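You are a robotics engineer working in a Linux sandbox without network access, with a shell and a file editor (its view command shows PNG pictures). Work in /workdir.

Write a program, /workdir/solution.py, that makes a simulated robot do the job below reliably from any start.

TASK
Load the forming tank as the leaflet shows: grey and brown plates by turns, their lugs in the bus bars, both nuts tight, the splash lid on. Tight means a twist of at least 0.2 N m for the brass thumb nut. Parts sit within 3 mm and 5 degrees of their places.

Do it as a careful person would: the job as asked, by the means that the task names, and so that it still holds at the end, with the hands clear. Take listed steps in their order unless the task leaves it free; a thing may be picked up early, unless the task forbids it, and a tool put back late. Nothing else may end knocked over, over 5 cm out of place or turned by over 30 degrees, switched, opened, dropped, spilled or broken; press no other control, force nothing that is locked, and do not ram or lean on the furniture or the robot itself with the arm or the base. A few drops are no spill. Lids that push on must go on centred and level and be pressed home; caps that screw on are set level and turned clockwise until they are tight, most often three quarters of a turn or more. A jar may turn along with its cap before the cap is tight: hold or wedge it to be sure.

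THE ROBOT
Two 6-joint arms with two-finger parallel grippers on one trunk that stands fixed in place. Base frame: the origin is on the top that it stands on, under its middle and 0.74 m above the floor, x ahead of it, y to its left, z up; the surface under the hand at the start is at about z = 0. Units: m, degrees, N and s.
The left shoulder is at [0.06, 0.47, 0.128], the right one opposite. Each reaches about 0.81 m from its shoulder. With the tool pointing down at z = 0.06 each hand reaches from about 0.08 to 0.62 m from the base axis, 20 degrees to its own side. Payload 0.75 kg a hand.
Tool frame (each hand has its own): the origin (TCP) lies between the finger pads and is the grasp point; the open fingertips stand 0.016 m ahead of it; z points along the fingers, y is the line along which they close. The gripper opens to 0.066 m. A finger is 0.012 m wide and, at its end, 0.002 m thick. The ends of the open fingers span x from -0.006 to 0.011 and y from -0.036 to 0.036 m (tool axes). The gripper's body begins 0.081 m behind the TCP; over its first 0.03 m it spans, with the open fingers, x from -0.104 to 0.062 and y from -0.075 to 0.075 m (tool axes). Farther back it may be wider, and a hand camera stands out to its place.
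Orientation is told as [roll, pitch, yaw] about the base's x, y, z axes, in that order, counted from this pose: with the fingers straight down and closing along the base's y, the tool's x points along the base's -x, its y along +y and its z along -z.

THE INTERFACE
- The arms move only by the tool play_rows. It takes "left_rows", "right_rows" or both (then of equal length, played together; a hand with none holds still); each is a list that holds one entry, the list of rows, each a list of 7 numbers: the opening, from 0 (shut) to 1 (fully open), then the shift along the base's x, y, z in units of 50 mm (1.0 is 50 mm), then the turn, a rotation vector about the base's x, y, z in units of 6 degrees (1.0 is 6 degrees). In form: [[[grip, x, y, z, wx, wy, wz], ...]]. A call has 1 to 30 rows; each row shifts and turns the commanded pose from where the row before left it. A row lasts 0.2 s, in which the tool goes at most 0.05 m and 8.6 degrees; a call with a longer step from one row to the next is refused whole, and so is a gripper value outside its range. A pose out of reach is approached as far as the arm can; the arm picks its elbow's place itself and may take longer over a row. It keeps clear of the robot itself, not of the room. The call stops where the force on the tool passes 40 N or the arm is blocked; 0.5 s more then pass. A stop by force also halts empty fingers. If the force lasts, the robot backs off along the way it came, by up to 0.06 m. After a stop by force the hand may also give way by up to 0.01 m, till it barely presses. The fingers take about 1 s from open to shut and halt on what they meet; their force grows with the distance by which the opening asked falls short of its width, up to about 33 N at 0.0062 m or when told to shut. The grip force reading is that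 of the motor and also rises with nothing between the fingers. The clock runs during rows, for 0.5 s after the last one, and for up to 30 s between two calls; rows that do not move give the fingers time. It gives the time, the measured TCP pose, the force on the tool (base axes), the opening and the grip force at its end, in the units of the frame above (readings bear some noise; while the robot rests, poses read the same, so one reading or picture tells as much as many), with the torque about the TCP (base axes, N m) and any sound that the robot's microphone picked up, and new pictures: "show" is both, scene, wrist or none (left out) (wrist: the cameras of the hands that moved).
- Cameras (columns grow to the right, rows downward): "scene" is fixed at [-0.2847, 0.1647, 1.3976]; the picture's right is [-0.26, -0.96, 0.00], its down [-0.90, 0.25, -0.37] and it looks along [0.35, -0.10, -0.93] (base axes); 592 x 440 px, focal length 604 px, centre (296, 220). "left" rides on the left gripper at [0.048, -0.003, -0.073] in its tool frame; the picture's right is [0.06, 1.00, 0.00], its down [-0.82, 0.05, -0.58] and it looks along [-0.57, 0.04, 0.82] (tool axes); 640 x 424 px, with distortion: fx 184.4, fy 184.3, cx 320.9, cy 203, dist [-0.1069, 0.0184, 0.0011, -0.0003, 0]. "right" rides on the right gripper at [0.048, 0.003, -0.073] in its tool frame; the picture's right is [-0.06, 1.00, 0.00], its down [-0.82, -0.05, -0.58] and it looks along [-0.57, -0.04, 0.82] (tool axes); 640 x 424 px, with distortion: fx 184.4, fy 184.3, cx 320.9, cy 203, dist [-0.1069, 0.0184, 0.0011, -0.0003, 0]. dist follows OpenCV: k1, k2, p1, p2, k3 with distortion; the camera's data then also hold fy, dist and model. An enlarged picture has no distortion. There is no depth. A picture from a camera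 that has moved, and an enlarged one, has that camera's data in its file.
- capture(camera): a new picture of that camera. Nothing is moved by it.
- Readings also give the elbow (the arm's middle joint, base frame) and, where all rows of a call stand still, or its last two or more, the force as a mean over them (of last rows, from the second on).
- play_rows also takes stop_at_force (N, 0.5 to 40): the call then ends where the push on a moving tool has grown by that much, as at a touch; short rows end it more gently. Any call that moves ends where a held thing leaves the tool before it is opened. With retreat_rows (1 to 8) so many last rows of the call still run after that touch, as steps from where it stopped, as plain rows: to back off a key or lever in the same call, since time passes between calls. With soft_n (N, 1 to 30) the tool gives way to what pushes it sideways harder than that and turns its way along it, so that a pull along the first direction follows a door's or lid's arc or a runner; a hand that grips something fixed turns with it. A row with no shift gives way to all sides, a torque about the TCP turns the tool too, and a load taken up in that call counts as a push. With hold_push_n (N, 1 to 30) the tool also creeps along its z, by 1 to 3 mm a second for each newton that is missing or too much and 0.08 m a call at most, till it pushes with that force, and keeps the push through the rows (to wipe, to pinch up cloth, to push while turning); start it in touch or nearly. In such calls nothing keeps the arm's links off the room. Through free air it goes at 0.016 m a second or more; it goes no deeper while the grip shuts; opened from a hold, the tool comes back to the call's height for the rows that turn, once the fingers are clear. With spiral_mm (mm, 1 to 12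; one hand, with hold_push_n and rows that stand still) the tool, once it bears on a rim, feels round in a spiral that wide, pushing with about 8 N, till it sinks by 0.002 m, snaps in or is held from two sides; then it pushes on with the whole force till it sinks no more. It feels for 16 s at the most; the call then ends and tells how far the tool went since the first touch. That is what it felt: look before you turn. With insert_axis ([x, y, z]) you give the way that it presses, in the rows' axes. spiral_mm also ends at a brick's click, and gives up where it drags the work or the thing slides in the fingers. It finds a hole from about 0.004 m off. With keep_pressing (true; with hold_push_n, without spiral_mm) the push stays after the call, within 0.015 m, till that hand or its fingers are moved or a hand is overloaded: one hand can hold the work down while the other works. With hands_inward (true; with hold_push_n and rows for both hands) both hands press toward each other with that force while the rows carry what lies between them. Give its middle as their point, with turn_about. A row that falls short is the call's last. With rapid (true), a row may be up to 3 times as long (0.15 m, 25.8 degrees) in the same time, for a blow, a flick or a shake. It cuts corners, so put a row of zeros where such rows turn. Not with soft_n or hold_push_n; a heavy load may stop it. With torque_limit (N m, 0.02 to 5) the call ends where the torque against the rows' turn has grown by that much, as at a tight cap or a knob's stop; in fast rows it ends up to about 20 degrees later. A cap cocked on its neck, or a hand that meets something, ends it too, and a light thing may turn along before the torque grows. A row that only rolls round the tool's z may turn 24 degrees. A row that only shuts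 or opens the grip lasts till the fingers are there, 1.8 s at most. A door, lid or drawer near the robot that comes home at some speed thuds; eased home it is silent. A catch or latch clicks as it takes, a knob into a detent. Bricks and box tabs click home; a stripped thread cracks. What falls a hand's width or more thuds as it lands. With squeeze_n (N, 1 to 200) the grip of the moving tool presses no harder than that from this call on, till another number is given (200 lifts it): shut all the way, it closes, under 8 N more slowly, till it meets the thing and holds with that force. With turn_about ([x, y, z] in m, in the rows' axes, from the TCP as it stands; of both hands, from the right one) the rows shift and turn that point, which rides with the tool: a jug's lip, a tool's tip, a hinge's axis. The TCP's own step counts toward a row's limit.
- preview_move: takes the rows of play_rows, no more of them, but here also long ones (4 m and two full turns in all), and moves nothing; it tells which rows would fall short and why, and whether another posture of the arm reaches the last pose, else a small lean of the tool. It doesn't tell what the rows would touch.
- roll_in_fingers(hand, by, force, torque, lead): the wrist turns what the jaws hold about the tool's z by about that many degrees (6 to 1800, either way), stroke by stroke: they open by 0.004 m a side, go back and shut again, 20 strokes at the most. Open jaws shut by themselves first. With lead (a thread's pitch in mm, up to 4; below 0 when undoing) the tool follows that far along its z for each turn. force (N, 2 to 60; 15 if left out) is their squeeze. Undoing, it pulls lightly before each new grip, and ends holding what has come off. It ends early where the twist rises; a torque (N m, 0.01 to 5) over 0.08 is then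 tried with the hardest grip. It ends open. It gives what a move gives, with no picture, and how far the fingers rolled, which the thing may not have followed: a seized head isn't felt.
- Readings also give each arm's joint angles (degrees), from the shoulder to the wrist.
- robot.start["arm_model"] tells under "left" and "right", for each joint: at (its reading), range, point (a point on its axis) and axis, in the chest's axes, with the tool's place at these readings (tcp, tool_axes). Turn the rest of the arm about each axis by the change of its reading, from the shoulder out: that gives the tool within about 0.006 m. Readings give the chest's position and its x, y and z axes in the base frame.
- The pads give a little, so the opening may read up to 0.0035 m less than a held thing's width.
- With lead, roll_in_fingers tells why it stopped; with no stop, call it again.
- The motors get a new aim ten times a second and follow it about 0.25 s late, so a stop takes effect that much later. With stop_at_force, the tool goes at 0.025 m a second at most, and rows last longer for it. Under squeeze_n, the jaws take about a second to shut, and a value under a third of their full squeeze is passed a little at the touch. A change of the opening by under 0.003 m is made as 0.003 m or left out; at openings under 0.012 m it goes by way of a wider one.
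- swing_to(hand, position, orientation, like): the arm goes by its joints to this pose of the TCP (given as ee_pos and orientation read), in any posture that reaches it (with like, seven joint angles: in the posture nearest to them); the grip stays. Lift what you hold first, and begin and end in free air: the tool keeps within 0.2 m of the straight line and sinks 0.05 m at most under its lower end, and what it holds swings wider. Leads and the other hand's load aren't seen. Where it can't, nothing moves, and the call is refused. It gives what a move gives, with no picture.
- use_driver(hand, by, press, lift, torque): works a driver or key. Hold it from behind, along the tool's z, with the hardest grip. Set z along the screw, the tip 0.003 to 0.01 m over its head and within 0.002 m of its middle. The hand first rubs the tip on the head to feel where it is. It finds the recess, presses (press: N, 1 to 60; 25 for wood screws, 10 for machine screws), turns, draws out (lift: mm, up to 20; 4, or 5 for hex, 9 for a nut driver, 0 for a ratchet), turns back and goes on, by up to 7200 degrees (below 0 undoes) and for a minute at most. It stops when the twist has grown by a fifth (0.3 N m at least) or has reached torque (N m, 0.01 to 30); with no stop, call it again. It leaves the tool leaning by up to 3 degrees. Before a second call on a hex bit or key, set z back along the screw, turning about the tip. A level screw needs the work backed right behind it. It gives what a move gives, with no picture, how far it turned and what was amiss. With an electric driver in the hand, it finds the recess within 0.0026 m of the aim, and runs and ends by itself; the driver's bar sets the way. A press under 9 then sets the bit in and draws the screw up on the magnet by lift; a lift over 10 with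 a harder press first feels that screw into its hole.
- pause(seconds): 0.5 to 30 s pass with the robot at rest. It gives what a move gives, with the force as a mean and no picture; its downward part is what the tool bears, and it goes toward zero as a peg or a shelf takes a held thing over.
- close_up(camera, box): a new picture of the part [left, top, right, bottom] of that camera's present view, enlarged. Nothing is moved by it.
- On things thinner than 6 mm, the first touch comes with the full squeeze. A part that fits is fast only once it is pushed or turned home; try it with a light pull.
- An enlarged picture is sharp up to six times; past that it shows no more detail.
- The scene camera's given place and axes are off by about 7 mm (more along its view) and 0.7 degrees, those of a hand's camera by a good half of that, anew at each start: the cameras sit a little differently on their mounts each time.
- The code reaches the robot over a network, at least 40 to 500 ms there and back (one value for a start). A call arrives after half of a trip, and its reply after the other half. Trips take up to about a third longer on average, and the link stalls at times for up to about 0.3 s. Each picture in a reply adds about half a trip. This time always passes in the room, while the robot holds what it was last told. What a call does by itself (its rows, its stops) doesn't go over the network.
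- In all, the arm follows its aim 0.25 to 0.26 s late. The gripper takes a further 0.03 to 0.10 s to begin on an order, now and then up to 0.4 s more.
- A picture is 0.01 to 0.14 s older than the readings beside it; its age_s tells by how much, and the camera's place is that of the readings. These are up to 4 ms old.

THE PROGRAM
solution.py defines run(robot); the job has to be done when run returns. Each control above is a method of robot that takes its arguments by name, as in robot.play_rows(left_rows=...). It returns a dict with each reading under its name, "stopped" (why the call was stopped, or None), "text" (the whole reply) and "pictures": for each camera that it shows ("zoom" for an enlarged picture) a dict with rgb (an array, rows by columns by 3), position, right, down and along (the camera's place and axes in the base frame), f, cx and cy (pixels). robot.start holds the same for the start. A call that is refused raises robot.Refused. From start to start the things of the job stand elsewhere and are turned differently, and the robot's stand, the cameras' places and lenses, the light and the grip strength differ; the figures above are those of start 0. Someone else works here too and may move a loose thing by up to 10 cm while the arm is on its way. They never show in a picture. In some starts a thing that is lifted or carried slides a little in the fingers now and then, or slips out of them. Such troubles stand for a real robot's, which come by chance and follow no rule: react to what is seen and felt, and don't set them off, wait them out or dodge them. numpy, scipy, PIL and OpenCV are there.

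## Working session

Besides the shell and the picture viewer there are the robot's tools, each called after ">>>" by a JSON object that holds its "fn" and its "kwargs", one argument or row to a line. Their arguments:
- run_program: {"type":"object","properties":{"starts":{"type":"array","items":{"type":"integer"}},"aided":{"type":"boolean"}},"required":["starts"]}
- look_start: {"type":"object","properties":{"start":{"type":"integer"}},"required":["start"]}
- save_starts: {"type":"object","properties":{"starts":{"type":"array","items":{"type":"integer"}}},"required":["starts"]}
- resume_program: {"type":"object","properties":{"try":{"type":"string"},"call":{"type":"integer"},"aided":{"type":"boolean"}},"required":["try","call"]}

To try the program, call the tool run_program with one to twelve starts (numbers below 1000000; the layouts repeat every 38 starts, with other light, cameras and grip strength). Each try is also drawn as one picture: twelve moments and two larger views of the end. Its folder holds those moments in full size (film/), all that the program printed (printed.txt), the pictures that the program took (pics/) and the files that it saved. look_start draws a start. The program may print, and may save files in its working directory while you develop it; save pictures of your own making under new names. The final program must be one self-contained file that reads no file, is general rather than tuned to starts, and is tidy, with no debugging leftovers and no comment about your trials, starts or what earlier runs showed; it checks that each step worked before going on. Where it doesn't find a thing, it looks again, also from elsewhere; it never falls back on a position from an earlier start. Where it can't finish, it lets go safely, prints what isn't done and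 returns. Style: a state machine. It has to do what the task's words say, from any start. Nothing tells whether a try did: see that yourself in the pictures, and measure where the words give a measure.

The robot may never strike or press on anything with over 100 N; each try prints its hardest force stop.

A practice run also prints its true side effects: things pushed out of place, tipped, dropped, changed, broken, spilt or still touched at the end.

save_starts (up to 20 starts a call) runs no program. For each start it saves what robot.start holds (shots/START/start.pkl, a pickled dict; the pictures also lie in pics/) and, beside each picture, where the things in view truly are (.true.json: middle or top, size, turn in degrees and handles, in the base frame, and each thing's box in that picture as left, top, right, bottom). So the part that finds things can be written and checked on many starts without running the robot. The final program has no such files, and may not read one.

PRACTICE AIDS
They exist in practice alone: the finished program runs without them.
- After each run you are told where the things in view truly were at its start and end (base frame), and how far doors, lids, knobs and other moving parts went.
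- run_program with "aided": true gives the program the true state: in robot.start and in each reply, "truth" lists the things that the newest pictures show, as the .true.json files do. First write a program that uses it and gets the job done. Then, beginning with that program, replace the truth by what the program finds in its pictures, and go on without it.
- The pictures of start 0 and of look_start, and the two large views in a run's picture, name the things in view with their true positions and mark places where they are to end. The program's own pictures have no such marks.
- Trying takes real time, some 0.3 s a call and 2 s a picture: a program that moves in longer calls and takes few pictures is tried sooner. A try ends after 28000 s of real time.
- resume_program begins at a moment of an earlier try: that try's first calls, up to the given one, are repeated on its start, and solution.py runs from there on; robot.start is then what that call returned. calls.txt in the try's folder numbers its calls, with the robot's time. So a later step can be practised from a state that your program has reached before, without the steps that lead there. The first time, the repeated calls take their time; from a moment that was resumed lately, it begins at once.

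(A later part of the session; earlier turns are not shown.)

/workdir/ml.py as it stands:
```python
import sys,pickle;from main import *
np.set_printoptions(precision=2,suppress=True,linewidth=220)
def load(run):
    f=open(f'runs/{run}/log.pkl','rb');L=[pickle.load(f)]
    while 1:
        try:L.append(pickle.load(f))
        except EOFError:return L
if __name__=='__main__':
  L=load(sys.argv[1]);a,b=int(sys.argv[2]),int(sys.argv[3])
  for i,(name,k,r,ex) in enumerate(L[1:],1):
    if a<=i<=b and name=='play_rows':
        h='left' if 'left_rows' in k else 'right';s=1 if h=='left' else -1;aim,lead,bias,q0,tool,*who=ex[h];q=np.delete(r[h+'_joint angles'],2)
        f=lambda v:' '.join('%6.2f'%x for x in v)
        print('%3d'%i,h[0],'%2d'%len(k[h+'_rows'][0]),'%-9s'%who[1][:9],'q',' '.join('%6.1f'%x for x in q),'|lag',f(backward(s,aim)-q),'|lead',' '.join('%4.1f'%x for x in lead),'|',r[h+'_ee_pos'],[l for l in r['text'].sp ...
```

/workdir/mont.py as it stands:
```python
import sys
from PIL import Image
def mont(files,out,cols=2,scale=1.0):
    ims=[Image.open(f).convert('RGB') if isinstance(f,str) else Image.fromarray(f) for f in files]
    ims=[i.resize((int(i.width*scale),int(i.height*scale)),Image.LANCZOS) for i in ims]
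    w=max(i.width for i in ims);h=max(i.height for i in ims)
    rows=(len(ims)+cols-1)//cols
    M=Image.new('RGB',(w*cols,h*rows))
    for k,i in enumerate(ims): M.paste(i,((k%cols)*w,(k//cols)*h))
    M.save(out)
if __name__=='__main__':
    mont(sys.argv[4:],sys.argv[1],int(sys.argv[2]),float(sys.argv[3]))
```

>>> {"fn": "run_program", "kwargs": {
  "starts": [19,23,25,27,28,29,31,33,34,35,36,37],
  "aided": true
}}

```text
start 19: the program ran to its end; ended at 1068 s after 597 calls; force stops 0; side effects: none; picture: runs/022_start19/film.png
truly, at the start (base frame, m): small negative plate middle [0.305, 0.356, 0.058], turned -90.0 degrees; small negative plate middle [0.305, 0.325, 0.058], turned 90.0 degrees; small negative plate middle [0.305, 0.288, 0.058], turned -90.0 degrees; small negative plate middle [0.305, 0.254, 0.058], turned 90.0 degrees; small negative plate middle [0.305, 0.223, 0.058], turned -90.0 degrees; small positive plate middle [0.305, -0.171, 0.058], turned -90.0 degrees; small positive plate middle [0.305, -0.202, 0.058], turned 90.0 degrees; small positive plate middle [0.305, -0.239, 0.058], turned -90.0 degrees; small positive plate middle [0.305, -0.273, 0.058], turned 90.0 degrees; red bus bar middle [0.115, -0.257, 0.008], turned -102.0 degrees; blue bus bar middle [0.178, 0.299, 0.008], turned -72.0 degrees; splash lid middle [0.175, -0.038, 0.02], turned -87.0 degrees; brass thumb nut middle [0.347, -0.341, 0.008], turned -83.0 degrees; brass thumb nut middle [0.507, -0.254, 0.008], turned -39.0 degrees; tank leaflet middle [0.531, 0.077, 0.133], turned -78.0 degrees
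truly, at the end (base frame, m): small negative plate middle [0.31, -0.034, 0.06], turned -90.0 degrees; small negative plate middle [0.311, 0.094, 0.06], turned -90.0 degrees; small negative plate middle [0.311, -0.003, 0.06], turned -90.0 degrees; small negative plate middle [0.311, 0.062, 0.06], turned -90.0 degrees; small negative plate middle [0.309, 0.03, 0.06], turned -90.0 degrees; small positive plate middle [0.31, 0.014, 0.06], turned 90.0 degrees; small positive plate middle [0.31, 0.046, 0.06], turned 90.0 degrees; small positive plate middle [0.31, -0.018, 0.06], turned 90.0 degrees; small positive plate middle [0.311, 0.078, 0.06], turned 90.0 degrees; red bus bar middle [0.283, 0.03, 0.111], turned -90.0 degrees; blue bus bar middle [0.338, 0.029, 0.111], turned -90.0 degrees; splash lid middle [0.311, 0.028, 0.112], turned -90.0 degrees; brass thumb nut middle [0.283, -0.061, 0.126], turned -25.0 degrees; brass thumb nut middle [0.337, 0.121, 0.126], turned -26.0 degrees; tank leaflet middle [0.531, 0.077, 0.133], turned -78.0 degrees
  STOPPED 72 play_rows stopped in row 4 (left hand): the held thing left the tool; the commanded pose is now the measured one
[72 144s] Trouble: the grey plate has slipped from the fingers
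  STOPPED 157 play_rows stopped in row 4 (right hand): the held thing left the tool; the commanded pose is now the measured one
[157 304s] Trouble: the brown plate has slipped from the fingers
[597 1068s] The tank is loaded.
real 1594 s, in calls 1189 s, cpu 175 s, calls 597, cal [314.24  26.85  -0.59  -0.04   0.28  -0.36   1.7   -1.98  -1.33  -0.03   0.97  -1.38  -1.91   1.75  -4.74]

start 23: the program ran to its end; ended at 1109 s after 620 calls; force stops 0; side effects: none; picture: runs/022_start23/film.png
truly, at the start (base frame, m): small negative plate middle [0.305, 0.306, 0.058], turned -90.0 degrees; small negative plate middle [0.305, 0.275, 0.058], turned 90.0 degrees; small negative plate middle [0.305, 0.238, 0.058], turned -90.0 degrees; small negative plate middle [0.305, 0.204, 0.058], turned 90.0 degrees; small negative plate middle [0.305, 0.173, 0.058], turned -90.0 degrees; small positive plate middle [0.305, -0.221, 0.058], turned -90.0 degrees; small positive plate middle [0.305, -0.252, 0.058], turned 90.0 degrees; small positive plate middle [0.305, -0.289, 0.058], turned -90.0 degrees; small positive plate middle [0.305, -0.323, 0.058], turned 90.0 degrees; red bus bar middle [0.091, -0.278, 0.008], turned -106.0 degrees; blue bus bar middle [0.097, 0.216, 0.008], turned -51.0 degrees; splash lid middle [0.187, -0.036, 0.02], turned -76.0 degrees; brass thumb nut middle [0.227, -0.382, 0.008], turned -63.0 degrees; brass thumb nut middle [0.394, -0.354, 0.008], turned -143.0 degrees; tank leaflet middle [0.594, 0.119, 0.133], turned -95.0 degrees
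truly, at the end (base frame, m): small negative plate middle [0.311, 0.011, 0.06], turned -90.0 degrees; small negative plate middle [0.31, 0.044, 0.06], turned -90.0 degrees; small negative plate middle [0.31, -0.02, 0.06], turned -90.0 degrees; small negative plate middle [0.309, -0.052, 0.06], turned -90.0 degrees; small negative plate middle [0.31, -0.084, 0.06], turned -90.0 degrees; small positive plate middle [0.31, -0.036, 0.06], turned 90.0 degrees; small positive plate middle [0.309, -0.005, 0.06], turned 90.0 degrees; small positive plate middle [0.31, -0.068, 0.06], turned 90.0 degrees; small positive plate middle [0.309, 0.027, 0.06], turned 90.0 degrees; red bus bar middle [0.283, -0.02, 0.111], turned -90.0 degrees; blue bus bar middle [0.337, -0.02, 0.111], turned -90.0 degrees; splash lid middle [0.311, -0.021, 0.112], turned -90.0 degrees; brass thumb nut middle [0.283, -0.111, 0.126], turned -72.0 degrees; brass thumb nut middle [0.337, 0.071, 0.126], turned -129.0 degrees; tank leaflet middle [0.594, 0.119, 0.133], turned -95.0 degrees
[111 229s] The hand is found afresh left 0.49 0.6 [-1.5 -3.5 -0.3  0.8 -0.   0.4]
[234 439s] SLID 10 0.58 0.64 [ 0.4  2.9 -1.   0.3  0.1  0.4]
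[560 1029s] Trouble: the green lid cannot be lined up
[620 1109s] The tank is loaded.
real 1631 s, in calls 1229 s, cpu 180 s, calls 620, cal [309.06 -19.58   0.33  -1.14  -0.54  -0.32   2.64   1.41  -0.79   0.14   0.22  -0.88  -0.34   0.96  -0.69]

start 25: the program ran to its end; ended at 984 s after 608 calls; force stops 0; side effects: none; picture: runs/022_start25/film.png
truly, at the start (base frame, m): small negative plate middle [0.305, 0.356, 0.058], turned -90.0 degrees; small negative plate middle [0.305, 0.325, 0.058], turned 90.0 degrees; small negative plate middle [0.305, 0.288, 0.058], turned -90.0 degrees; small negative plate middle [0.305, 0.254, 0.058], turned 90.0 degrees; small negative plate middle [0.305, 0.223, 0.058], turned -90.0 degrees; small positive plate middle [0.305, -0.171, 0.058], turned -90.0 degrees; small positive plate middle [0.305, -0.202, 0.058], turned 90.0 degrees; small positive plate middle [0.305, -0.239, 0.058], turned -90.0 degrees; small positive plate middle [0.305, -0.273, 0.058], turned 90.0 degrees; red bus bar middle [0.041, -0.162, 0.008], turned -52.0 degrees; blue bus bar middle [0.091, 0.201, 0.008], turned -143.0 degrees; splash lid middle [0.217, -0.08, 0.02], turned -92.0 degrees; brass thumb nut middle [0.356, -0.47, 0.008], turned 96.0 degrees; brass thumb nut middle [0.461, -0.332, 0.008], turned 71.0 degrees; tank leaflet middle [0.548, 0.049, 0.133], turned -74.0 degrees
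truly, at the end (base frame, m): small negative plate middle [0.31, 0.029, 0.06], turned -90.0 degrees; small negative plate middle [0.31, 0.094, 0.06], turned -90.0 degrees; small negative plate middle [0.309, -0.034, 0.06], turned -90.0 degrees; small negative plate middle [0.309, 0.062, 0.06], turned -90.0 degrees; small negative plate middle [0.31, -0.002, 0.06], turned -90.0 degrees; small positive plate middle [0.31, 0.014, 0.06], turned 90.0 degrees; small positive plate middle [0.309, 0.046, 0.06], turned 90.0 degrees; small positive plate middle [0.31, -0.018, 0.06], turned 90.0 degrees; small positive plate middle [0.311, 0.077, 0.06], turned 90.0 degrees; red bus bar middle [0.283, 0.03, 0.111], turned -90.0 degrees; blue bus bar middle [0.337, 0.03, 0.111], turned -90.0 degrees; splash lid middle [0.309, 0.031, 0.112], turned -90.0 degrees; brass thumb nut middle [0.283, -0.061, 0.126], turned -163.0 degrees; brass thumb nut middle [0.337, 0.121, 0.126], turned 64.0 degrees; tank leaflet middle [0.548, 0.049, 0.133], turned -74.0 degrees
[230 409s] The hand is found afresh right 0.5 0.64 [ 1.4 -3.1  2.9  1.3 -1.3  0.2]
[255 450s] MOVED [ 8.4 19.7 -3.  -0.   0.   0.3]
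[255 450s] Trouble: the blue bar has moved
[343 567s] Trouble: the red bar cannot be lined up
[608 984s] The tank is loaded.
real 1610 s, in calls 1197 s, cpu 179 s, calls 608, cal [318.79  32.77  -0.14   1.25   0.81  -1.37  -4.46  -0.89   0.42  -1.62   0.35  -0.87   3.49  -0.63   3.13]

start 27: the program ran to its end; ended at 869 s after 558 calls; force stops 0; side effects: none; picture: runs/022_start27/film.png
truly, at the start (base frame, m): small negative plate middle [0.305, 0.356, 0.058], turned -90.0 degrees; small negative plate middle [0.305, 0.325, 0.058], turned 90.0 degrees; small negative plate middle [0.305, 0.288, 0.058], turned -90.0 degrees; small negative plate middle [0.305, 0.254, 0.058], turned 90.0 degrees; small negative plate middle [0.305, 0.223, 0.058], turned -90.0 degrees; small positive plate middle [0.305, -0.171, 0.058], turned -90.0 degrees; small positive plate middle [0.305, -0.202, 0.058], turned 90.0 degrees; small positive plate middle [0.305, -0.239, 0.058], turned -90.0 degrees; small positive plate middle [0.305, -0.273, 0.058], turned 90.0 degrees; red bus bar middle [0.198, -0.236, 0.008], turned 108.0 degrees; blue bus bar middle [0.162, 0.26, 0.008], turned 101.0 degrees; splash lid middle [0.197, -0.022, 0.02], turned -62.0 degrees; brass thumb nut middle [0.3, -0.328, 0.008], turned 65.0 degrees; brass thumb nut middle [0.209, -0.377, 0.008], turned -33.0 degrees; tank leaflet middle [0.529, 0.141, 0.133], turned -72.0 degrees
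truly, at the end (base frame, m): small negative plate middle [0.31, -0.034, 0.06], turned -90.0 degrees; small negative plate middle [0.311, 0.094, 0.06], turned -90.0 degrees; small negative plate middle [0.309, -0.002, 0.06], turned -90.0 degrees; small negative plate middle [0.311, 0.062, 0.06], turned -90.0 degrees; small negative plate middle [0.309, 0.03, 0.06], turned -90.0 degrees; small positive plate middle [0.31, 0.014, 0.06], turned 90.0 degrees; small positive plate middle [0.311, 0.046, 0.06], turned 90.0 degrees; small positive plate middle [0.311, -0.018, 0.06], turned 90.0 degrees; small positive plate middle [0.31, 0.078, 0.06], turned 90.0 degrees; red bus bar middle [0.282, 0.03, 0.111], turned 90.0 degrees; blue bus bar middle [0.337, 0.03, 0.111], turned 90.0 degrees; splash lid middle [0.31, 0.029, 0.112], turned -90.0 degrees; brass thumb nut middle [0.337, 0.121, 0.126], turned 46.0 degrees; brass thumb nut middle [0.283, -0.061, 0.126], turned 20.0 degrees; tank leaflet middle [0.529, 0.141, 0.133], turned -72.0 degrees
[558 869s] The tank is loaded.
real 1369 s, in calls 989 s, cpu 157 s, calls 558, cal [307.21  30.73  -0.06  -0.82  -0.19  -0.11   1.58   1.54  -4.63  -1.    -0.56  -0.08   2.93   0.92   2.45]

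start 28: the program ran to its end; ended at 848 s after 547 calls; force stops 0; side effects: none; picture: runs/022_start28/film.png
truly, at the start (base frame, m): small negative plate middle [0.305, 0.356, 0.058], turned -90.0 degrees; small negative plate middle [0.305, 0.325, 0.058], turned 90.0 degrees; small negative plate middle [0.305, 0.288, 0.058], turned -90.0 degrees; small negative plate middle [0.305, 0.254, 0.058], turned 90.0 degrees; small negative plate middle [0.305, 0.223, 0.058], turned -90.0 degrees; small positive plate middle [0.305, -0.171, 0.058], turned -90.0 degrees; small positive plate middle [0.305, -0.202, 0.058], turned 90.0 degrees; small positive plate middle [0.305, -0.239, 0.058], turned -90.0 degrees; small positive plate middle [0.305, -0.273, 0.058], turned 90.0 degrees; red bus bar middle [0.08, -0.196, 0.008], turned -110.0 degrees; blue bus bar middle [0.079, 0.254, 0.008], turned -11.0 degrees; splash lid middle [0.186, 0.096, 0.02], turned -74.0 degrees; brass thumb nut middle [0.275, -0.351, 0.008], turned -4.0 degrees; brass thumb nut middle [0.382, -0.321, 0.008], turned -73.0 degrees; tank leaflet middle [0.605, -0.008, 0.133], turned -84.0 degrees
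truly, at the end (base frame, m): small negative plate middle [0.31, 0.029, 0.06], turned -90.0 degrees; small negative plate middle [0.309, 0.094, 0.06], turned -90.0 degrees; small negative plate middle [0.31, -0.034, 0.06], turned -90.0 degrees; small negative plate middle [0.311, 0.062, 0.06], turned -90.0 degrees; small negative plate middle [0.309, -0.003, 0.06], turned -90.0 degrees; small positive plate middle [0.31, 0.014, 0.06], turned 90.0 degrees; small positive plate middle [0.31, 0.046, 0.06], turned 90.0 degrees; small positive plate middle [0.31, -0.018, 0.06], turned 90.0 degrees; small positive plate middle [0.31, 0.078, 0.06], turned 90.0 degrees; red bus bar middle [0.283, 0.029, 0.111], turned -90.0 degrees; blue bus bar middle [0.337, 0.03, 0.111], turned -90.0 degrees; splash lid middle [0.309, 0.029, 0.112], turned -90.0 degrees; brass thumb nut middle [0.283, -0.061, 0.126], turned -7.0 degrees; brass thumb nut middle [0.337, 0.121, 0.126], turned -89.0 degrees; tank leaflet middle [0.605, -0.008, 0.133], turned -84.0 degrees
[547 848s] The tank is loaded.
real 1424 s, in calls 1023 s, cpu 166 s, calls 547, cal [299.55  31.18   0.02  -0.27  -0.42   0.01   0.07   3.24  -1.18  -0.52  -0.38   0.03   1.68   2.79  -0.6 ]

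start 29: the program ran to its end; ended at 940 s after 535 calls; force stops 0; side effects: none; picture: runs/022_start29/film.png
truly, at the start (base frame, m): small negative plate middle [0.305, 0.356, 0.058], turned -90.0 degrees; small negative plate middle [0.305, 0.325, 0.058], turned 90.0 degrees; small negative plate middle [0.305, 0.288, 0.058], turned -90.0 degrees; small negative plate middle [0.305, 0.254, 0.058], turned 90.0 degrees; small negative plate middle [0.305, 0.223, 0.058], turned -90.0 degrees; small positive plate middle [0.305, -0.171, 0.058], turned -90.0 degrees; small positive plate middle [0.305, -0.202, 0.058], turned 90.0 degrees; small positive plate middle [0.305, -0.239, 0.058], turned -90.0 degrees; small positive plate middle [0.305, -0.273, 0.058], turned 90.0 degrees; red bus bar middle [0.111, -0.243, 0.008], turned -92.0 degrees; blue bus bar middle [0.11, 0.169, 0.008], turned -176.0 degrees; splash lid middle [0.171, 0.004, 0.02], turned 98.0 degrees; brass thumb nut middle [0.412, -0.32, 0.008], turned 96.0 degrees; brass thumb nut middle [0.314, -0.386, 0.008], turned 57.0 degrees; tank leaflet middle [0.584, 0.048, 0.133], turned -102.0 degrees
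truly, at the end (base frame, m): small negative plate middle [0.311, 0.03, 0.06], turned -90.0 degrees; small negative plate middle [0.31, 0.094, 0.06], turned -90.0 degrees; small negative plate middle [0.31, -0.034, 0.06], turned -90.0 degrees; small negative plate middle [0.31, 0.061, 0.06], turned -90.0 degrees; small negative plate middle [0.311, -0.003, 0.06], turned -90.0 degrees; small positive plate middle [0.309, 0.014, 0.06], turned 90.0 degrees; small positive plate middle [0.311, 0.046, 0.06], turned 90.0 degrees; small positive plate middle [0.31, -0.018, 0.06], turned 90.0 degrees; small positive plate middle [0.31, 0.078, 0.06], turned 90.0 degrees; red bus bar middle [0.282, 0.03, 0.111], turned -90.0 degrees; blue bus bar middle [0.336, 0.029, 0.111], turned 90.0 degrees; splash lid middle [0.31, 0.029, 0.112], turned 90.0 degrees; brass thumb nut middle [0.337, 0.121, 0.126], turned 109.0 degrees; brass thumb nut middle [0.283, -0.061, 0.126], turned 132.0 degrees; tank leaflet middle [0.584, 0.048, 0.133], turned -102.0 degrees
[535 940s] The tank is loaded.
real 1414 s, in calls 1038 s, cpu 153 s, calls 535, cal [317.17  25.63  -1.24   0.24  -0.1   -0.19   1.46  -4.2    0.69  -2.97  -0.45  -0.41   4.38   1.75   0.67]

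start 31: the program ran to its end; ended at 982 s after 531 calls; force stops 0; side effects: none; picture: runs/022_start31/film.png
truly, at the start (base frame, m): small negative plate middle [0.305, 0.356, 0.058], turned -90.0 degrees; small negative plate middle [0.305, 0.325, 0.058], turned 90.0 degrees; small negative plate middle [0.305, 0.288, 0.058], turned -90.0 degrees; small negative plate middle [0.305, 0.254, 0.058], turned 90.0 degrees; small negative plate middle [0.305, 0.223, 0.058], turned -90.0 degrees; small positive plate middle [0.305, -0.171, 0.058], turned -90.0 degrees; small positive plate middle [0.305, -0.202, 0.058], turned 90.0 degrees; small positive plate middle [0.305, -0.239, 0.058], turned -90.0 degrees; small positive plate middle [0.305, -0.273, 0.058], turned 90.0 degrees; red bus bar middle [0.118, -0.199, 0.008], turned -144.0 degrees; blue bus bar middle [0.133, 0.158, 0.008], turned -85.0 degrees; splash lid middle [0.213, 0.029, 0.02], turned -87.0 degrees; brass thumb nut middle [0.244, -0.455, 0.008], turned -134.0 degrees; brass thumb nut middle [0.22, -0.318, 0.008], turned -80.0 degrees; tank leaflet middle [0.598, 0.017, 0.133], turned -92.0 degrees
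truly, at the end (base frame, m): small negative plate middle [0.31, -0.034, 0.06], turned -90.0 degrees; small negative plate middle [0.31, 0.094, 0.06], turned -90.0 degrees; small negative plate middle [0.31, -0.003, 0.06], turned -90.0 degrees; small negative plate middle [0.31, 0.061, 0.06], turned -90.0 degrees; small negative plate middle [0.311, 0.029, 0.06], turned -90.0 degrees; small positive plate middle [0.309, 0.014, 0.06], turned 90.0 degrees; small positive plate middle [0.309, 0.046, 0.06], turned 90.0 degrees; small positive plate middle [0.31, -0.018, 0.06], turned 90.0 degrees; small positive plate middle [0.309, 0.078, 0.06], turned 90.0 degrees; red bus bar middle [0.283, 0.03, 0.111], turned -90.0 degrees; blue bus bar middle [0.337, 0.03, 0.111], turned -90.0 degrees; splash lid middle [0.31, 0.03, 0.112], turned -90.0 degrees; brass thumb nut middle [0.283, -0.061, 0.126], turned -71.0 degrees; brass thumb nut middle [0.337, 0.121, 0.126], turned -162.0 degrees; tank leaflet middle [0.598, 0.017, 0.133], turned -92.0 degrees
[250 474s] MOVED [-2.7 27.3 -4.7  0.2  0.1 -1. ]
[250 474s] Trouble: the blue bar has moved
[531 981s] The tank is loaded.
real 1448 s, in calls 1055 s, cpu 158 s, calls 531, cal [308.16  28.31  -0.01  -1.2   -0.39  -0.43   2.92   1.58   4.65  -0.11  -0.04  -0.59  -0.24   1.44   1.  ]

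start 33: the program ran to its end; ended at 1099 s after 584 calls; force stops 0; side effects: none; picture: runs/022_start33/film.png
truly, at the start (base frame, m): small negative plate middle [0.305, 0.356, 0.058], turned -90.0 degrees; small negative plate middle [0.305, 0.325, 0.058], turned 90.0 degrees; small negative plate middle [0.305, 0.288, 0.058], turned -90.0 degrees; small negative plate middle [0.305, 0.254, 0.058], turned 90.0 degrees; small negative plate middle [0.305, 0.223, 0.058], turned -90.0 degrees; small positive plate middle [0.305, -0.171, 0.058], turned -90.0 degrees; small positive plate middle [0.305, -0.202, 0.058], turned 90.0 degrees; small positive plate middle [0.305, -0.239, 0.058], turned -90.0 degrees; small positive plate middle [0.305, -0.273, 0.058], turned 90.0 degrees; red bus bar middle [0.068, -0.211, 0.008], turned -179.0 degrees; blue bus bar middle [0.124, 0.239, 0.008], turned -35.0 degrees; splash lid middle [0.211, 0.004, 0.02], turned -88.0 degrees; brass thumb nut middle [0.192, -0.348, 0.008], turned 7.0 degrees; brass thumb nut middle [0.314, -0.351, 0.008], turned -66.0 degrees; tank leaflet middle [0.522, 0.132, 0.133], turned -98.0 degrees
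truly, at the end (base frame, m): small negative plate middle [0.311, 0.029, 0.06], turned -90.0 degrees; small negative plate middle [0.309, 0.094, 0.06], turned -90.0 degrees; small negative plate middle [0.311, -0.034, 0.06], turned -90.0 degrees; small negative plate middle [0.311, 0.061, 0.06], turned -90.0 degrees; small negative plate middle [0.311, -0.003, 0.06], turned -90.0 degrees; small positive plate middle [0.31, 0.014, 0.06], turned 90.0 degrees; small positive plate middle [0.31, 0.046, 0.06], turned 90.0 degrees; small positive plate middle [0.311, -0.018, 0.06], turned 90.0 degrees; small positive plate middle [0.311, 0.077, 0.06], turned 90.0 degrees; red bus bar middle [0.283, 0.029, 0.111], turned -90.0 degrees; blue bus bar middle [0.337, 0.03, 0.111], turned -90.0 degrees; splash lid middle [0.31, 0.03, 0.112], turned -90.0 degrees; brass thumb nut middle [0.283, -0.061, 0.126], turned 154.0 degrees; brass thumb nut middle [0.337, 0.121, 0.126], turned -25.0 degrees; tank leaflet middle [0.522, 0.132, 0.133], turned -98.0 degrees
[321 614s] MOVED [61.2 -6.8 -0.7  0.   0.1 -8.6]
[321 614s] Trouble: the brass nut has moved
[584 1099s] The tank is loaded.
real 1694 s, in calls 1285 s, cpu 168 s, calls 584, cal [312.96  27.44  -0.57   0.88   0.13  -0.63  -1.14  -1.77  -0.2    1.05   0.72  -0.99  -3.82   1.06   0.15]

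start 34: the program ran to its end; ended at 1155 s after 656 calls; force stops 0; side effects: none; picture: runs/022_start34/film.png
truly, at the start (base frame, m): small negative plate middle [0.305, 0.256, 0.058], turned -90.0 degrees; small negative plate middle [0.305, 0.225, 0.058], turned 90.0 degrees; small negative plate middle [0.305, 0.188, 0.058], turned -90.0 degrees; small negative plate middle [0.305, 0.154, 0.058], turned 90.0 degrees; small negative plate middle [0.305, 0.123, 0.058], turned -90.0 degrees; small positive plate middle [0.305, -0.271, 0.058], turned -90.0 degrees; small positive plate middle [0.305, -0.302, 0.058], turned 90.0 degrees; small positive plate middle [0.305, -0.339, 0.058], turned -90.0 degrees; small positive plate middle [0.305, -0.373, 0.058], turned 90.0 degrees; red bus bar middle [0.02, -0.208, 0.008], turned 107.0 degrees; blue bus bar middle [0.216, 0.205, 0.008], turned 102.0 degrees; splash lid middle [0.196, -0.088, 0.02], turned -85.0 degrees; brass thumb nut middle [0.264, -0.44, 0.008], turned 9.0 degrees; brass thumb nut middle [0.323, -0.457, 0.008], turned 8.0 degrees; tank leaflet middle [0.587, -0.165, 0.133], turned -80.0 degrees
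truly, at the end (base frame, m): small negative plate middle [0.311, -0.038, 0.06], turned -90.0 degrees; small negative plate middle [0.31, -0.006, 0.06], turned -90.0 degrees; small negative plate middle [0.309, -0.102, 0.06], turned -90.0 degrees; small negative plate middle [0.31, -0.134, 0.06], turned -90.0 degrees; small negative plate middle [0.31, -0.07, 0.06], turned -90.0 degrees; small positive plate middle [0.31, -0.086, 0.06], turned 90.0 degrees; small positive plate middle [0.31, -0.054, 0.06], turned 90.0 degrees; small positive plate middle [0.309, -0.118, 0.06], turned 90.0 degrees; small positive plate middle [0.31, -0.022, 0.06], turned 90.0 degrees; red bus bar middle [0.283, -0.071, 0.111], turned 90.0 degrees; blue bus bar middle [0.336, -0.07, 0.111], turned 90.0 degrees; splash lid middle [0.309, -0.069, 0.112], turned -90.0 degrees; brass thumb nut middle [0.283, -0.161, 0.126], turned 79.0 degrees; brass thumb nut middle [0.337, 0.021, 0.126], turned 78.0 degrees; tank leaflet middle [0.587, -0.165, 0.133], turned -80.0 degrees
  STOPPED 47 play_rows stopped in row 6 (right hand): the held thing left the tool; the commanded pose is now the measured one
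[47 116s] Trouble: the grey plate has slipped from the fingers
  STOPPED 314 play_rows stopped in row 4 (right hand): the held thing left the tool; the commanded pose is now the measured one
[314 580s] Trouble: the brown plate has slipped from the fingers
[656 1154s] The tank is loaded.
real 1731 s, in calls 1274 s, cpu 213 s, calls 656, cal [312.39 -72.07  -0.02  -0.79  -0.23  -0.29   2.55  -0.3   -1.17   0.33   0.04  -0.34  -1.58  -0.02   1.19]

start 35: the program ran to its end; ended at 987 s after 537 calls; force stops 0; side effects: none; picture: runs/022_start35/film.png
truly, at the start (base frame, m): small negative plate middle [0.305, 0.356, 0.058], turned -90.0 degrees; small negative plate middle [0.305, 0.325, 0.058], turned 90.0 degrees; small negative plate middle [0.305, 0.288, 0.058], turned -90.0 degrees; small negative plate middle [0.305, 0.254, 0.058], turned 90.0 degrees; small negative plate middle [0.305, 0.223, 0.058], turned -90.0 degrees; small positive plate middle [0.305, -0.171, 0.058], turned -90.0 degrees; small positive plate middle [0.305, -0.202, 0.058], turned 90.0 degrees; small positive plate middle [0.305, -0.239, 0.058], turned -90.0 degrees; small positive plate middle [0.305, -0.273, 0.058], turned 90.0 degrees; red bus bar middle [0.168, -0.282, 0.008], turned -116.0 degrees; blue bus bar middle [0.166, 0.274, 0.008], turned 115.0 degrees; splash lid middle [0.199, 0.03, 0.02], turned -85.0 degrees; brass thumb nut middle [0.357, -0.372, 0.008], turned 148.0 degrees; brass thumb nut middle [0.297, -0.337, 0.008], turned -47.0 degrees; tank leaflet middle [0.556, -0.088, 0.133], turned -83.0 degrees
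truly, at the end (base frame, m): small negative plate middle [0.31, -0.034, 0.06], turned -90.0 degrees; small negative plate middle [0.31, 0.094, 0.06], turned -90.0 degrees; small negative plate middle [0.31, -0.003, 0.06], turned -90.0 degrees; small negative plate middle [0.311, 0.061, 0.06], turned -90.0 degrees; small negative plate middle [0.311, 0.029, 0.06], turned -90.0 degrees; small positive plate middle [0.309, 0.014, 0.06], turned 90.0 degrees; small positive plate middle [0.309, 0.046, 0.06], turned 90.0 degrees; small positive plate middle [0.309, -0.019, 0.06], turned 90.0 degrees; small positive plate middle [0.309, 0.077, 0.06], turned 90.0 degrees; red bus bar middle [0.283, 0.029, 0.111], turned -90.0 degrees; blue bus bar middle [0.336, 0.03, 0.111], turned 90.0 degrees; splash lid middle [0.31, 0.03, 0.112], turned -90.0 degrees; brass thumb nut middle [0.337, 0.121, 0.126], turned -163.0 degrees; brass thumb nut middle [0.283, -0.061, 0.126], turned 19.0 degrees; tank leaflet middle [0.556, -0.088, 0.133], turned -83.0 degrees
[12 28s] The hand is found afresh left 0.49 0.57 [-0.2 -6.8  2.2  2.2  0.1  0.2]
[537 986s] The tank is loaded.
real 1493 s, in calls 1095 s, cpu 160 s, calls 537, cal [315.17  28.52  -0.8    0.76  -0.01  -0.56  -1.42  -2.13  -2.04  -1.91  -0.23  -0.59   3.49   1.17   5.09]

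start 36: the program ran to its end; ended at 909 s after 662 calls; force stops 3, the hardest at 48 N; side effects: none; picture: runs/022_start36/film.png
truly, at the start (base frame, m): small negative plate middle [0.255, 0.356, 0.058], turned -90.0 degrees; small negative plate middle [0.255, 0.325, 0.058], turned 90.0 degrees; small negative plate middle [0.255, 0.288, 0.058], turned -90.0 degrees; small negative plate middle [0.255, 0.254, 0.058], turned 90.0 degrees; small negative plate middle [0.255, 0.223, 0.058], turned -90.0 degrees; small positive plate middle [0.255, -0.171, 0.058], turned -90.0 degrees; small positive plate middle [0.255, -0.202, 0.058], turned 90.0 degrees; small positive plate middle [0.255, -0.239, 0.058], turned -90.0 degrees; small positive plate middle [0.255, -0.273, 0.058], turned 90.0 degrees; red bus bar middle [0.012, -0.207, 0.008], turned 46.0 degrees; blue bus bar middle [0.103, 0.283, 0.008], turned 65.0 degrees; splash lid middle [0.119, -0.017, 0.02], turned -108.0 degrees; brass thumb nut middle [0.228, -0.348, 0.008], turned -172.0 degrees; brass thumb nut middle [0.428, -0.315, 0.008], turned -81.0 degrees; tank leaflet middle [0.508, 0.028, 0.133], turned -88.0 degrees
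truly, at the end (base frame, m): small negative plate middle [0.26, 0.03, 0.06], turned -90.0 degrees; small negative plate middle [0.26, 0.093, 0.06], turned -90.0 degrees; small negative plate middle [0.261, -0.034, 0.06], turned -90.0 degrees; small negative plate middle [0.261, 0.061, 0.06], turned -90.0 degrees; small negative plate middle [0.261, -0.003, 0.06], turned -90.0 degrees; small positive plate middle [0.259, 0.014, 0.06], turned 90.0 degrees; small positive plate middle [0.259, 0.046, 0.06], turned 90.0 degrees; small positive plate middle [0.26, -0.018, 0.06], turned 90.0 degrees; small positive plate middle [0.261, 0.077, 0.06], turned 90.0 degrees; red bus bar middle [0.012, -0.207, 0.008], turned 46.0 degrees; blue bus bar middle [0.166, 0.212, 0.008], turned 81.0 degrees; splash lid middle [0.119, -0.017, 0.02], turned -108.0 degrees; brass thumb nut middle [0.228, -0.348, 0.008], turned -172.0 degrees; brass thumb nut middle [0.428, -0.315, 0.008], turned -81.0 degrees; tank leaflet middle [0.508, 0.028, 0.133], turned -88.0 degrees
  STOPPED 74 play_rows stopped in row 4 (left hand): the held thing left the tool; the commanded pose is now the measured one
[74 130s] Trouble: the grey plate has slipped from the fingers
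[257 420s] The hand is found afresh right 0.48 0.58 [ 3.4 -2.8  2.9  1.4  0.7  0.2]
[284 459s] Trouble: the blue bar is gone from where it lay
[291 474s] MOVED [ -32.1  -69.    -2.2    0.1   -0.2 -179.9]
[291 474s] Trouble: the blue bar has moved
  STOPPED 303 play_rows stopped in row 15 (left hand): the held thing left the tool; the commanded pose is now the measured one
[303 504s] Trouble: the blue bar has slipped from the fingers
[392 598s] Trouble: the blue bar does not go in
[452 654s] Trouble: the blue bar does not go in
[534 753s] SLID 10 0.45 0.5 [-0.3 -0.2 -0.8  0.2 -3.7 -0.9]
[551 772s] Trouble: the blue bar does not go in
[643 860s] SLID 3.5 0.47 0.53 [-4.9  0.5  2.4  0.2 -4.1 -0.8]
[644 863s] Trouble: the blue bar does not go in
  STOPPED 647 play_rows stopped in row 3 (left hand): the force on the tool passed its limit at 48 N (the readings are from after the stop); the commanded pose is now the mea
  STOPPED 649 play_rows stopped in row 3 (left hand): the force on the tool passed its limit at 40 N (the readings are from after the stop); the commanded pose is now the mea
  STOPPED 651 play_rows stopped in row 4 (left hand): the force on the tool passed its limit at 46 N (the readings are from after the stop); the commanded pose is now the mea
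[660 897s] MOVED [-15.  -25.6  -1.9   0.9   0.3 179. ]
[660 897s] Trouble: the blue bar has moved
[662 908s] Not done: blue bar, red bar, nut on the blue bar, nut on the red bar, splash lid
real 1608 s, in calls 1151 s, cpu 229 s, calls 662, cal [261.15  30.71  -0.05  -0.59  -0.57   0.49   0.14  -0.12   2.52  -0.12   0.83  -1.22  -0.01   1.07  -0.62]

start 37: the program ran to its end; ended at 908 s after 604 calls; force stops 0; side effects: none; picture: runs/022_start37/film.png
truly, at the start (base frame, m): small negative plate middle [0.305, 0.356, 0.058], turned -90.0 degrees; small negative plate middle [0.305, 0.325, 0.058], turned 90.0 degrees; small negative plate middle [0.305, 0.288, 0.058], turned -90.0 degrees; small negative plate middle [0.305, 0.254, 0.058], turned 90.0 degrees; small negative plate middle [0.305, 0.223, 0.058], turned -90.0 degrees; small positive plate middle [0.305, -0.171, 0.058], turned -90.0 degrees; small positive plate middle [0.305, -0.202, 0.058], turned 90.0 degrees; small positive plate middle [0.305, -0.239, 0.058], turned -90.0 degrees; small positive plate middle [0.305, -0.273, 0.058], turned 90.0 degrees; red bus bar middle [0.142, -0.221, 0.008], turned -129.0 degrees; blue bus bar middle [0.108, 0.211, 0.008], turned -64.0 degrees; splash lid middle [0.202, -0.018, 0.02], turned -83.0 degrees; brass thumb nut middle [0.236, -0.359, 0.008], turned 38.0 degrees; brass thumb nut middle [0.371, -0.368, 0.008], turned -118.0 degrees; tank leaflet middle [0.584, 0.14, 0.133], turned -80.0 degrees
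truly, at the end (base frame, m): small negative plate middle [0.311, -0.034, 0.06], turned -90.0 degrees; small negative plate middle [0.31, 0.094, 0.06], turned -90.0 degrees; small negative plate middle [0.309, -0.003, 0.06], turned -90.0 degrees; small negative plate middle [0.311, 0.061, 0.06], turned -90.0 degrees; small negative plate middle [0.31, 0.029, 0.06], turned -90.0 degrees; small positive plate middle [0.31, 0.014, 0.06], turned 90.0 degrees; small positive plate middle [0.31, 0.046, 0.06], turned 90.0 degrees; small positive plate middle [0.31, -0.018, 0.06], turned 90.0 degrees; small positive plate middle [0.311, 0.078, 0.06], turned 90.0 degrees; red bus bar middle [0.283, 0.03, 0.111], turned -90.0 degrees; blue bus bar middle [0.336, 0.031, 0.111], turned -90.0 degrees; splash lid middle [0.31, 0.03, 0.112], turned -90.0 degrees; brass thumb nut middle [0.283, -0.061, 0.126], turned 78.0 degrees; brass thumb nut middle [0.337, 0.121, 0.126], turned -117.0 degrees; tank leaflet middle [0.584, 0.14, 0.133], turned -80.0 degrees
[266 426s] MOVED [-9.6 24.3 -1.4 -0.  -0.   0.1]
[266 426s] Trouble: the blue bar has moved
[345 534s] SLID 3.5 0.73 0.77 [-2.5 -0.1  0.5 -0.  -8.1 -0. ]
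[604 908s] The tank is loaded.
real 1531 s, in calls 1132 s, cpu 177 s, calls 604, cal [317.2   26.17  -1.13   1.19   0.48  -1.08  -1.78  -2.02   2.07  -1.13  -0.39  -0.61   0.72   0.63   2.85]
```

```bash
cd /workdir; python3 - <<'E'
from ml import load
L=load('022_start36');last=None
for i in list(range(276,325))+list(range(644,663)):
    name,k,r,ex=L[i]
    t=[(t['centre'],t['yaw'],t.get('tilt')) for t in r.get('truth') or [] if 'blue' in t['name']]
    if t!=last or name!='play_rows': print(i,name,ex['left'][5:],r.get('left_ee_pos'),r.get('left_grip_width'),t)
    last=t
E
grep -E "^\[(28|29|30|31|32)[0-9] " runs/022_start36/log.txt | cut -c1-150 | head -30; ls runs/022_start36/fits | awk '$1>"0300" && $1<"0335"' | tr '\n' ' '
```

```text
276 play_rows ('grip', 'release') [0.2592, 0.3227, 0.2034] 0.0656 [([0.103, 0.283, 0.008], 65.0, 0)]
279 close_up ('look', 'survey') None None [([0.103, 0.283, 0.008], 65.0, 0)]
280 close_up ('look', 'survey') None None [([0.103, 0.283, 0.008], 65.0, 0)]
282 play_rows ('go', 'travel') [0.1072, 0.2794, 0.065] 0.0396 [([0.103, 0.304, 0.008], 65.0, 0)]
283 capture ('look', 'fetch') None None [([0.103, 0.325, 0.008], 65.0, 0)]
284 capture ('look', 'fetch') None None [([0.105, 0.375, 0.008], 64.0, 0)]
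288 capture ('look', 'search') None None [([0.105, 0.375, 0.008], 64.0, 0)]
290 capture ('look', 'fetch') None None [([0.105, 0.375, 0.008], 64.0, 0)]
291 capture ('look', 'fetch') None None [([0.105, 0.375, 0.008], 64.0, 0)]
295 capture ('look', 'fetch') None None [([0.105, 0.375, 0.008], 64.0, 0)]
296 capture ('look', 'fetch') None None [([0.105, 0.375, 0.008], 64.0, 0)]
300 play_rows ('grip', 'fetch') [0.0662, 0.2937, 0.0196] 0.0158 [([0.104, 0.375, 0.008], 64.0, 0)]
301 play_rows ('go', 'draw_out') [0.0875, 0.2629, 0.02] 0.0158 [([0.125, 0.345, 0.008], 65.0, 0)]
302 play_rows ('go', 'carry') [0.0878, 0.2615, 0.0694] 0.0158 [([0.123, 0.341, 0.035], 65.0, 15)]
303 play_rows ('go', 'travel') [0.1869, 0.1477, 0.1713] 0.0 [([0.179, 0.236, 0.008], 83.0, 90)]
307 capture ('look', 'search') None None [([0.179, 0.236, 0.008], 83.0, 90)]
309 capture ('look', 'fetch') None None [([0.179, 0.236, 0.008], 83.0, 90)]
313 play_rows ('go', 'carry') [0.1785, 0.2376, 0.0691] 0.0156 [([0.178, 0.238, 0.056], 82.0, 90)]
314 play_rows ('go', 'travel') [0.284, 0.0299, 0.159] 0.0156 [([0.284, 0.03, 0.145], 90.0, 90)]
315 play_rows ('go', 'travel') [0.2838, 0.0299, 0.1575] 0.0156 [([0.283, 0.03, 0.144], 90.0, 90)]
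316 close_up ('look', 'watch') None None [([0.283, 0.03, 0.144], 90.0, 90)]
317 close_up ('look', 'watch') None None [([0.283, 0.03, 0.144], 90.0, 90)]
318 play_rows ('go', 'settle') [0.285, 0.0292, 0.1554] 0.0156 [([0.285, 0.029, 0.141], 90.0, 90)]
319 play_rows ('go', 'settle') [0.2889, 0.0308, 0.1554] 0.0156 [([0.288, 0.03, 0.142], 90.0, 90)]
320 play_rows ('go', 'settle') [0.2885, 0.0314, 0.1566] 0.0156 [([0.288, 0.031, 0.143], 90.0, 90)]
321 play_rows ('go', 'settle') [0.2882, 0.0314, 0.1574] 0.0156 [([0.288, 0.031, 0.144], 90.0, 90)]
322 close_up ('look', 'watch') None None [([0.288, 0.031, 0.144], 90.0, 90)]
323 close_up ('look', 'watch') None None [([0.288, 0.031, 0.144], 90.0, 90)]
324 play_rows ('go', 'settle') [0.2864, 0.0308, 0.159] 0.0156 [([0.286, 0.031, 0.145], 90.0, 89)]
644 play_rows ('go', 'enter') [0.2852, 0.0371, 0.1515] 0.0156 [([0.287, 0.02, 0.142], -90.0, 89)]
645 play_rows ('go', 'travel') [0.1736, 0.1939, 0.0766] 0.0156 [([0.175, 0.214, 0.066], 87.0, 85)]
647 play_rows ('go', 'settle') [0.1746, 0.1936, 0.0728] 0.0156 [([0.176, 0.213, 0.062], 87.0, 83)]
648 play_rows ('go', 'settle') [0.1746, 0.1931, 0.0711] 0.0156 [([0.176, 0.213, 0.06], 87.0, 83)]
649 play_rows ('go', 'settle') [0.1742, 0.1941, 0.0703] 0.0156 [([0.175, 0.214, 0.06], 87.0, 83)]
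650 play_rows ('go', 'settle') [0.1741, 0.1937, 0.0698] 0.0156 [([0.175, 0.213, 0.059], 88.0, 83)]
651 play_rows ('go', 'put_back') [0.1745, 0.1924, 0.0672] 0.0156 [([0.175, 0.212, 0.056], 88.0, 82)]
652 play_rows ('grip', 'put_back') [0.1744, 0.1926, 0.0673] 0.0297 [([0.166, 0.212, 0.008], 81.0, 90)]
658 capture ('look', 'fetch') None None [([0.166, 0.212, 0.008], 81.0, 90)]
659 capture ('look', 'fetch') None None [([0.166, 0.212, 0.008], 81.0, 90)]
660 capture ('look', 'fetch') None None [([0.166, 0.212, 0.008], 81.0, 90)]
[280 451s] CHECK [0.8 0.8] [ 0.4 -0.  -0.2 -0.1 -0.   0. ]
[280 451s] lug 0.84 0.67
[280 451s] MOVE left blue bar -> blue bar 0.0 [-90.   0.   0.] 0 40
[284 459s] Trouble: the blue bar is gone from where it lay
[288 466s] MOVE left blue bar -> blue bar 63.6 [-90. -28.  -0.] 180 40
[291 474s] MOVED [ -32.1  -69.    -2.2    0.1   -0.2 -179.9]
[291 474s] Trouble: the blue bar has moved
[293 483s] MOVE left blue bar -> blue bar 8.2 [-90. -28.  -0.] 180 40
[300 496s] grip 0.0158 [-0.8 -0.5 -0.3  0.   0.2 -0.4]
[303 504s] Trouble: the blue bar has slipped from the fingers
[307 510s] MOVE left blue bar -> blue bar 2.0 [-90.   0.   0.] 0 30
[312 518s] grip 0.0156 [ 0.3  0.4  1.2 -0.   0.1  0.1]
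[317 526s] miss [-3.5 -0.3  1.   0.7  0.1 -0.1]
[323 532s] miss [ 0.9  0.9  0.2 -0.2  0.2  0.2]
[329 537s] miss [ 0.3  0.9 -0.5  0.3 -0.1 -0.2]
0307.jpg 0309.jpg 0316.jpg 0317.jpg 0322.jpg 0323.jpg 0328.jpg 0329.jpg 0333.jpg 0334.jpg 
```

```bash
cd /workdir && R=runs/022_start36/fits; python3 mont.py v/a.png 2 1 $R/0284.jpg $R/0288.jpg $R/0291.jpg $R/0296.jpg $R/0307.jpg $R/0309.jpg
```

```text
(no output)
```

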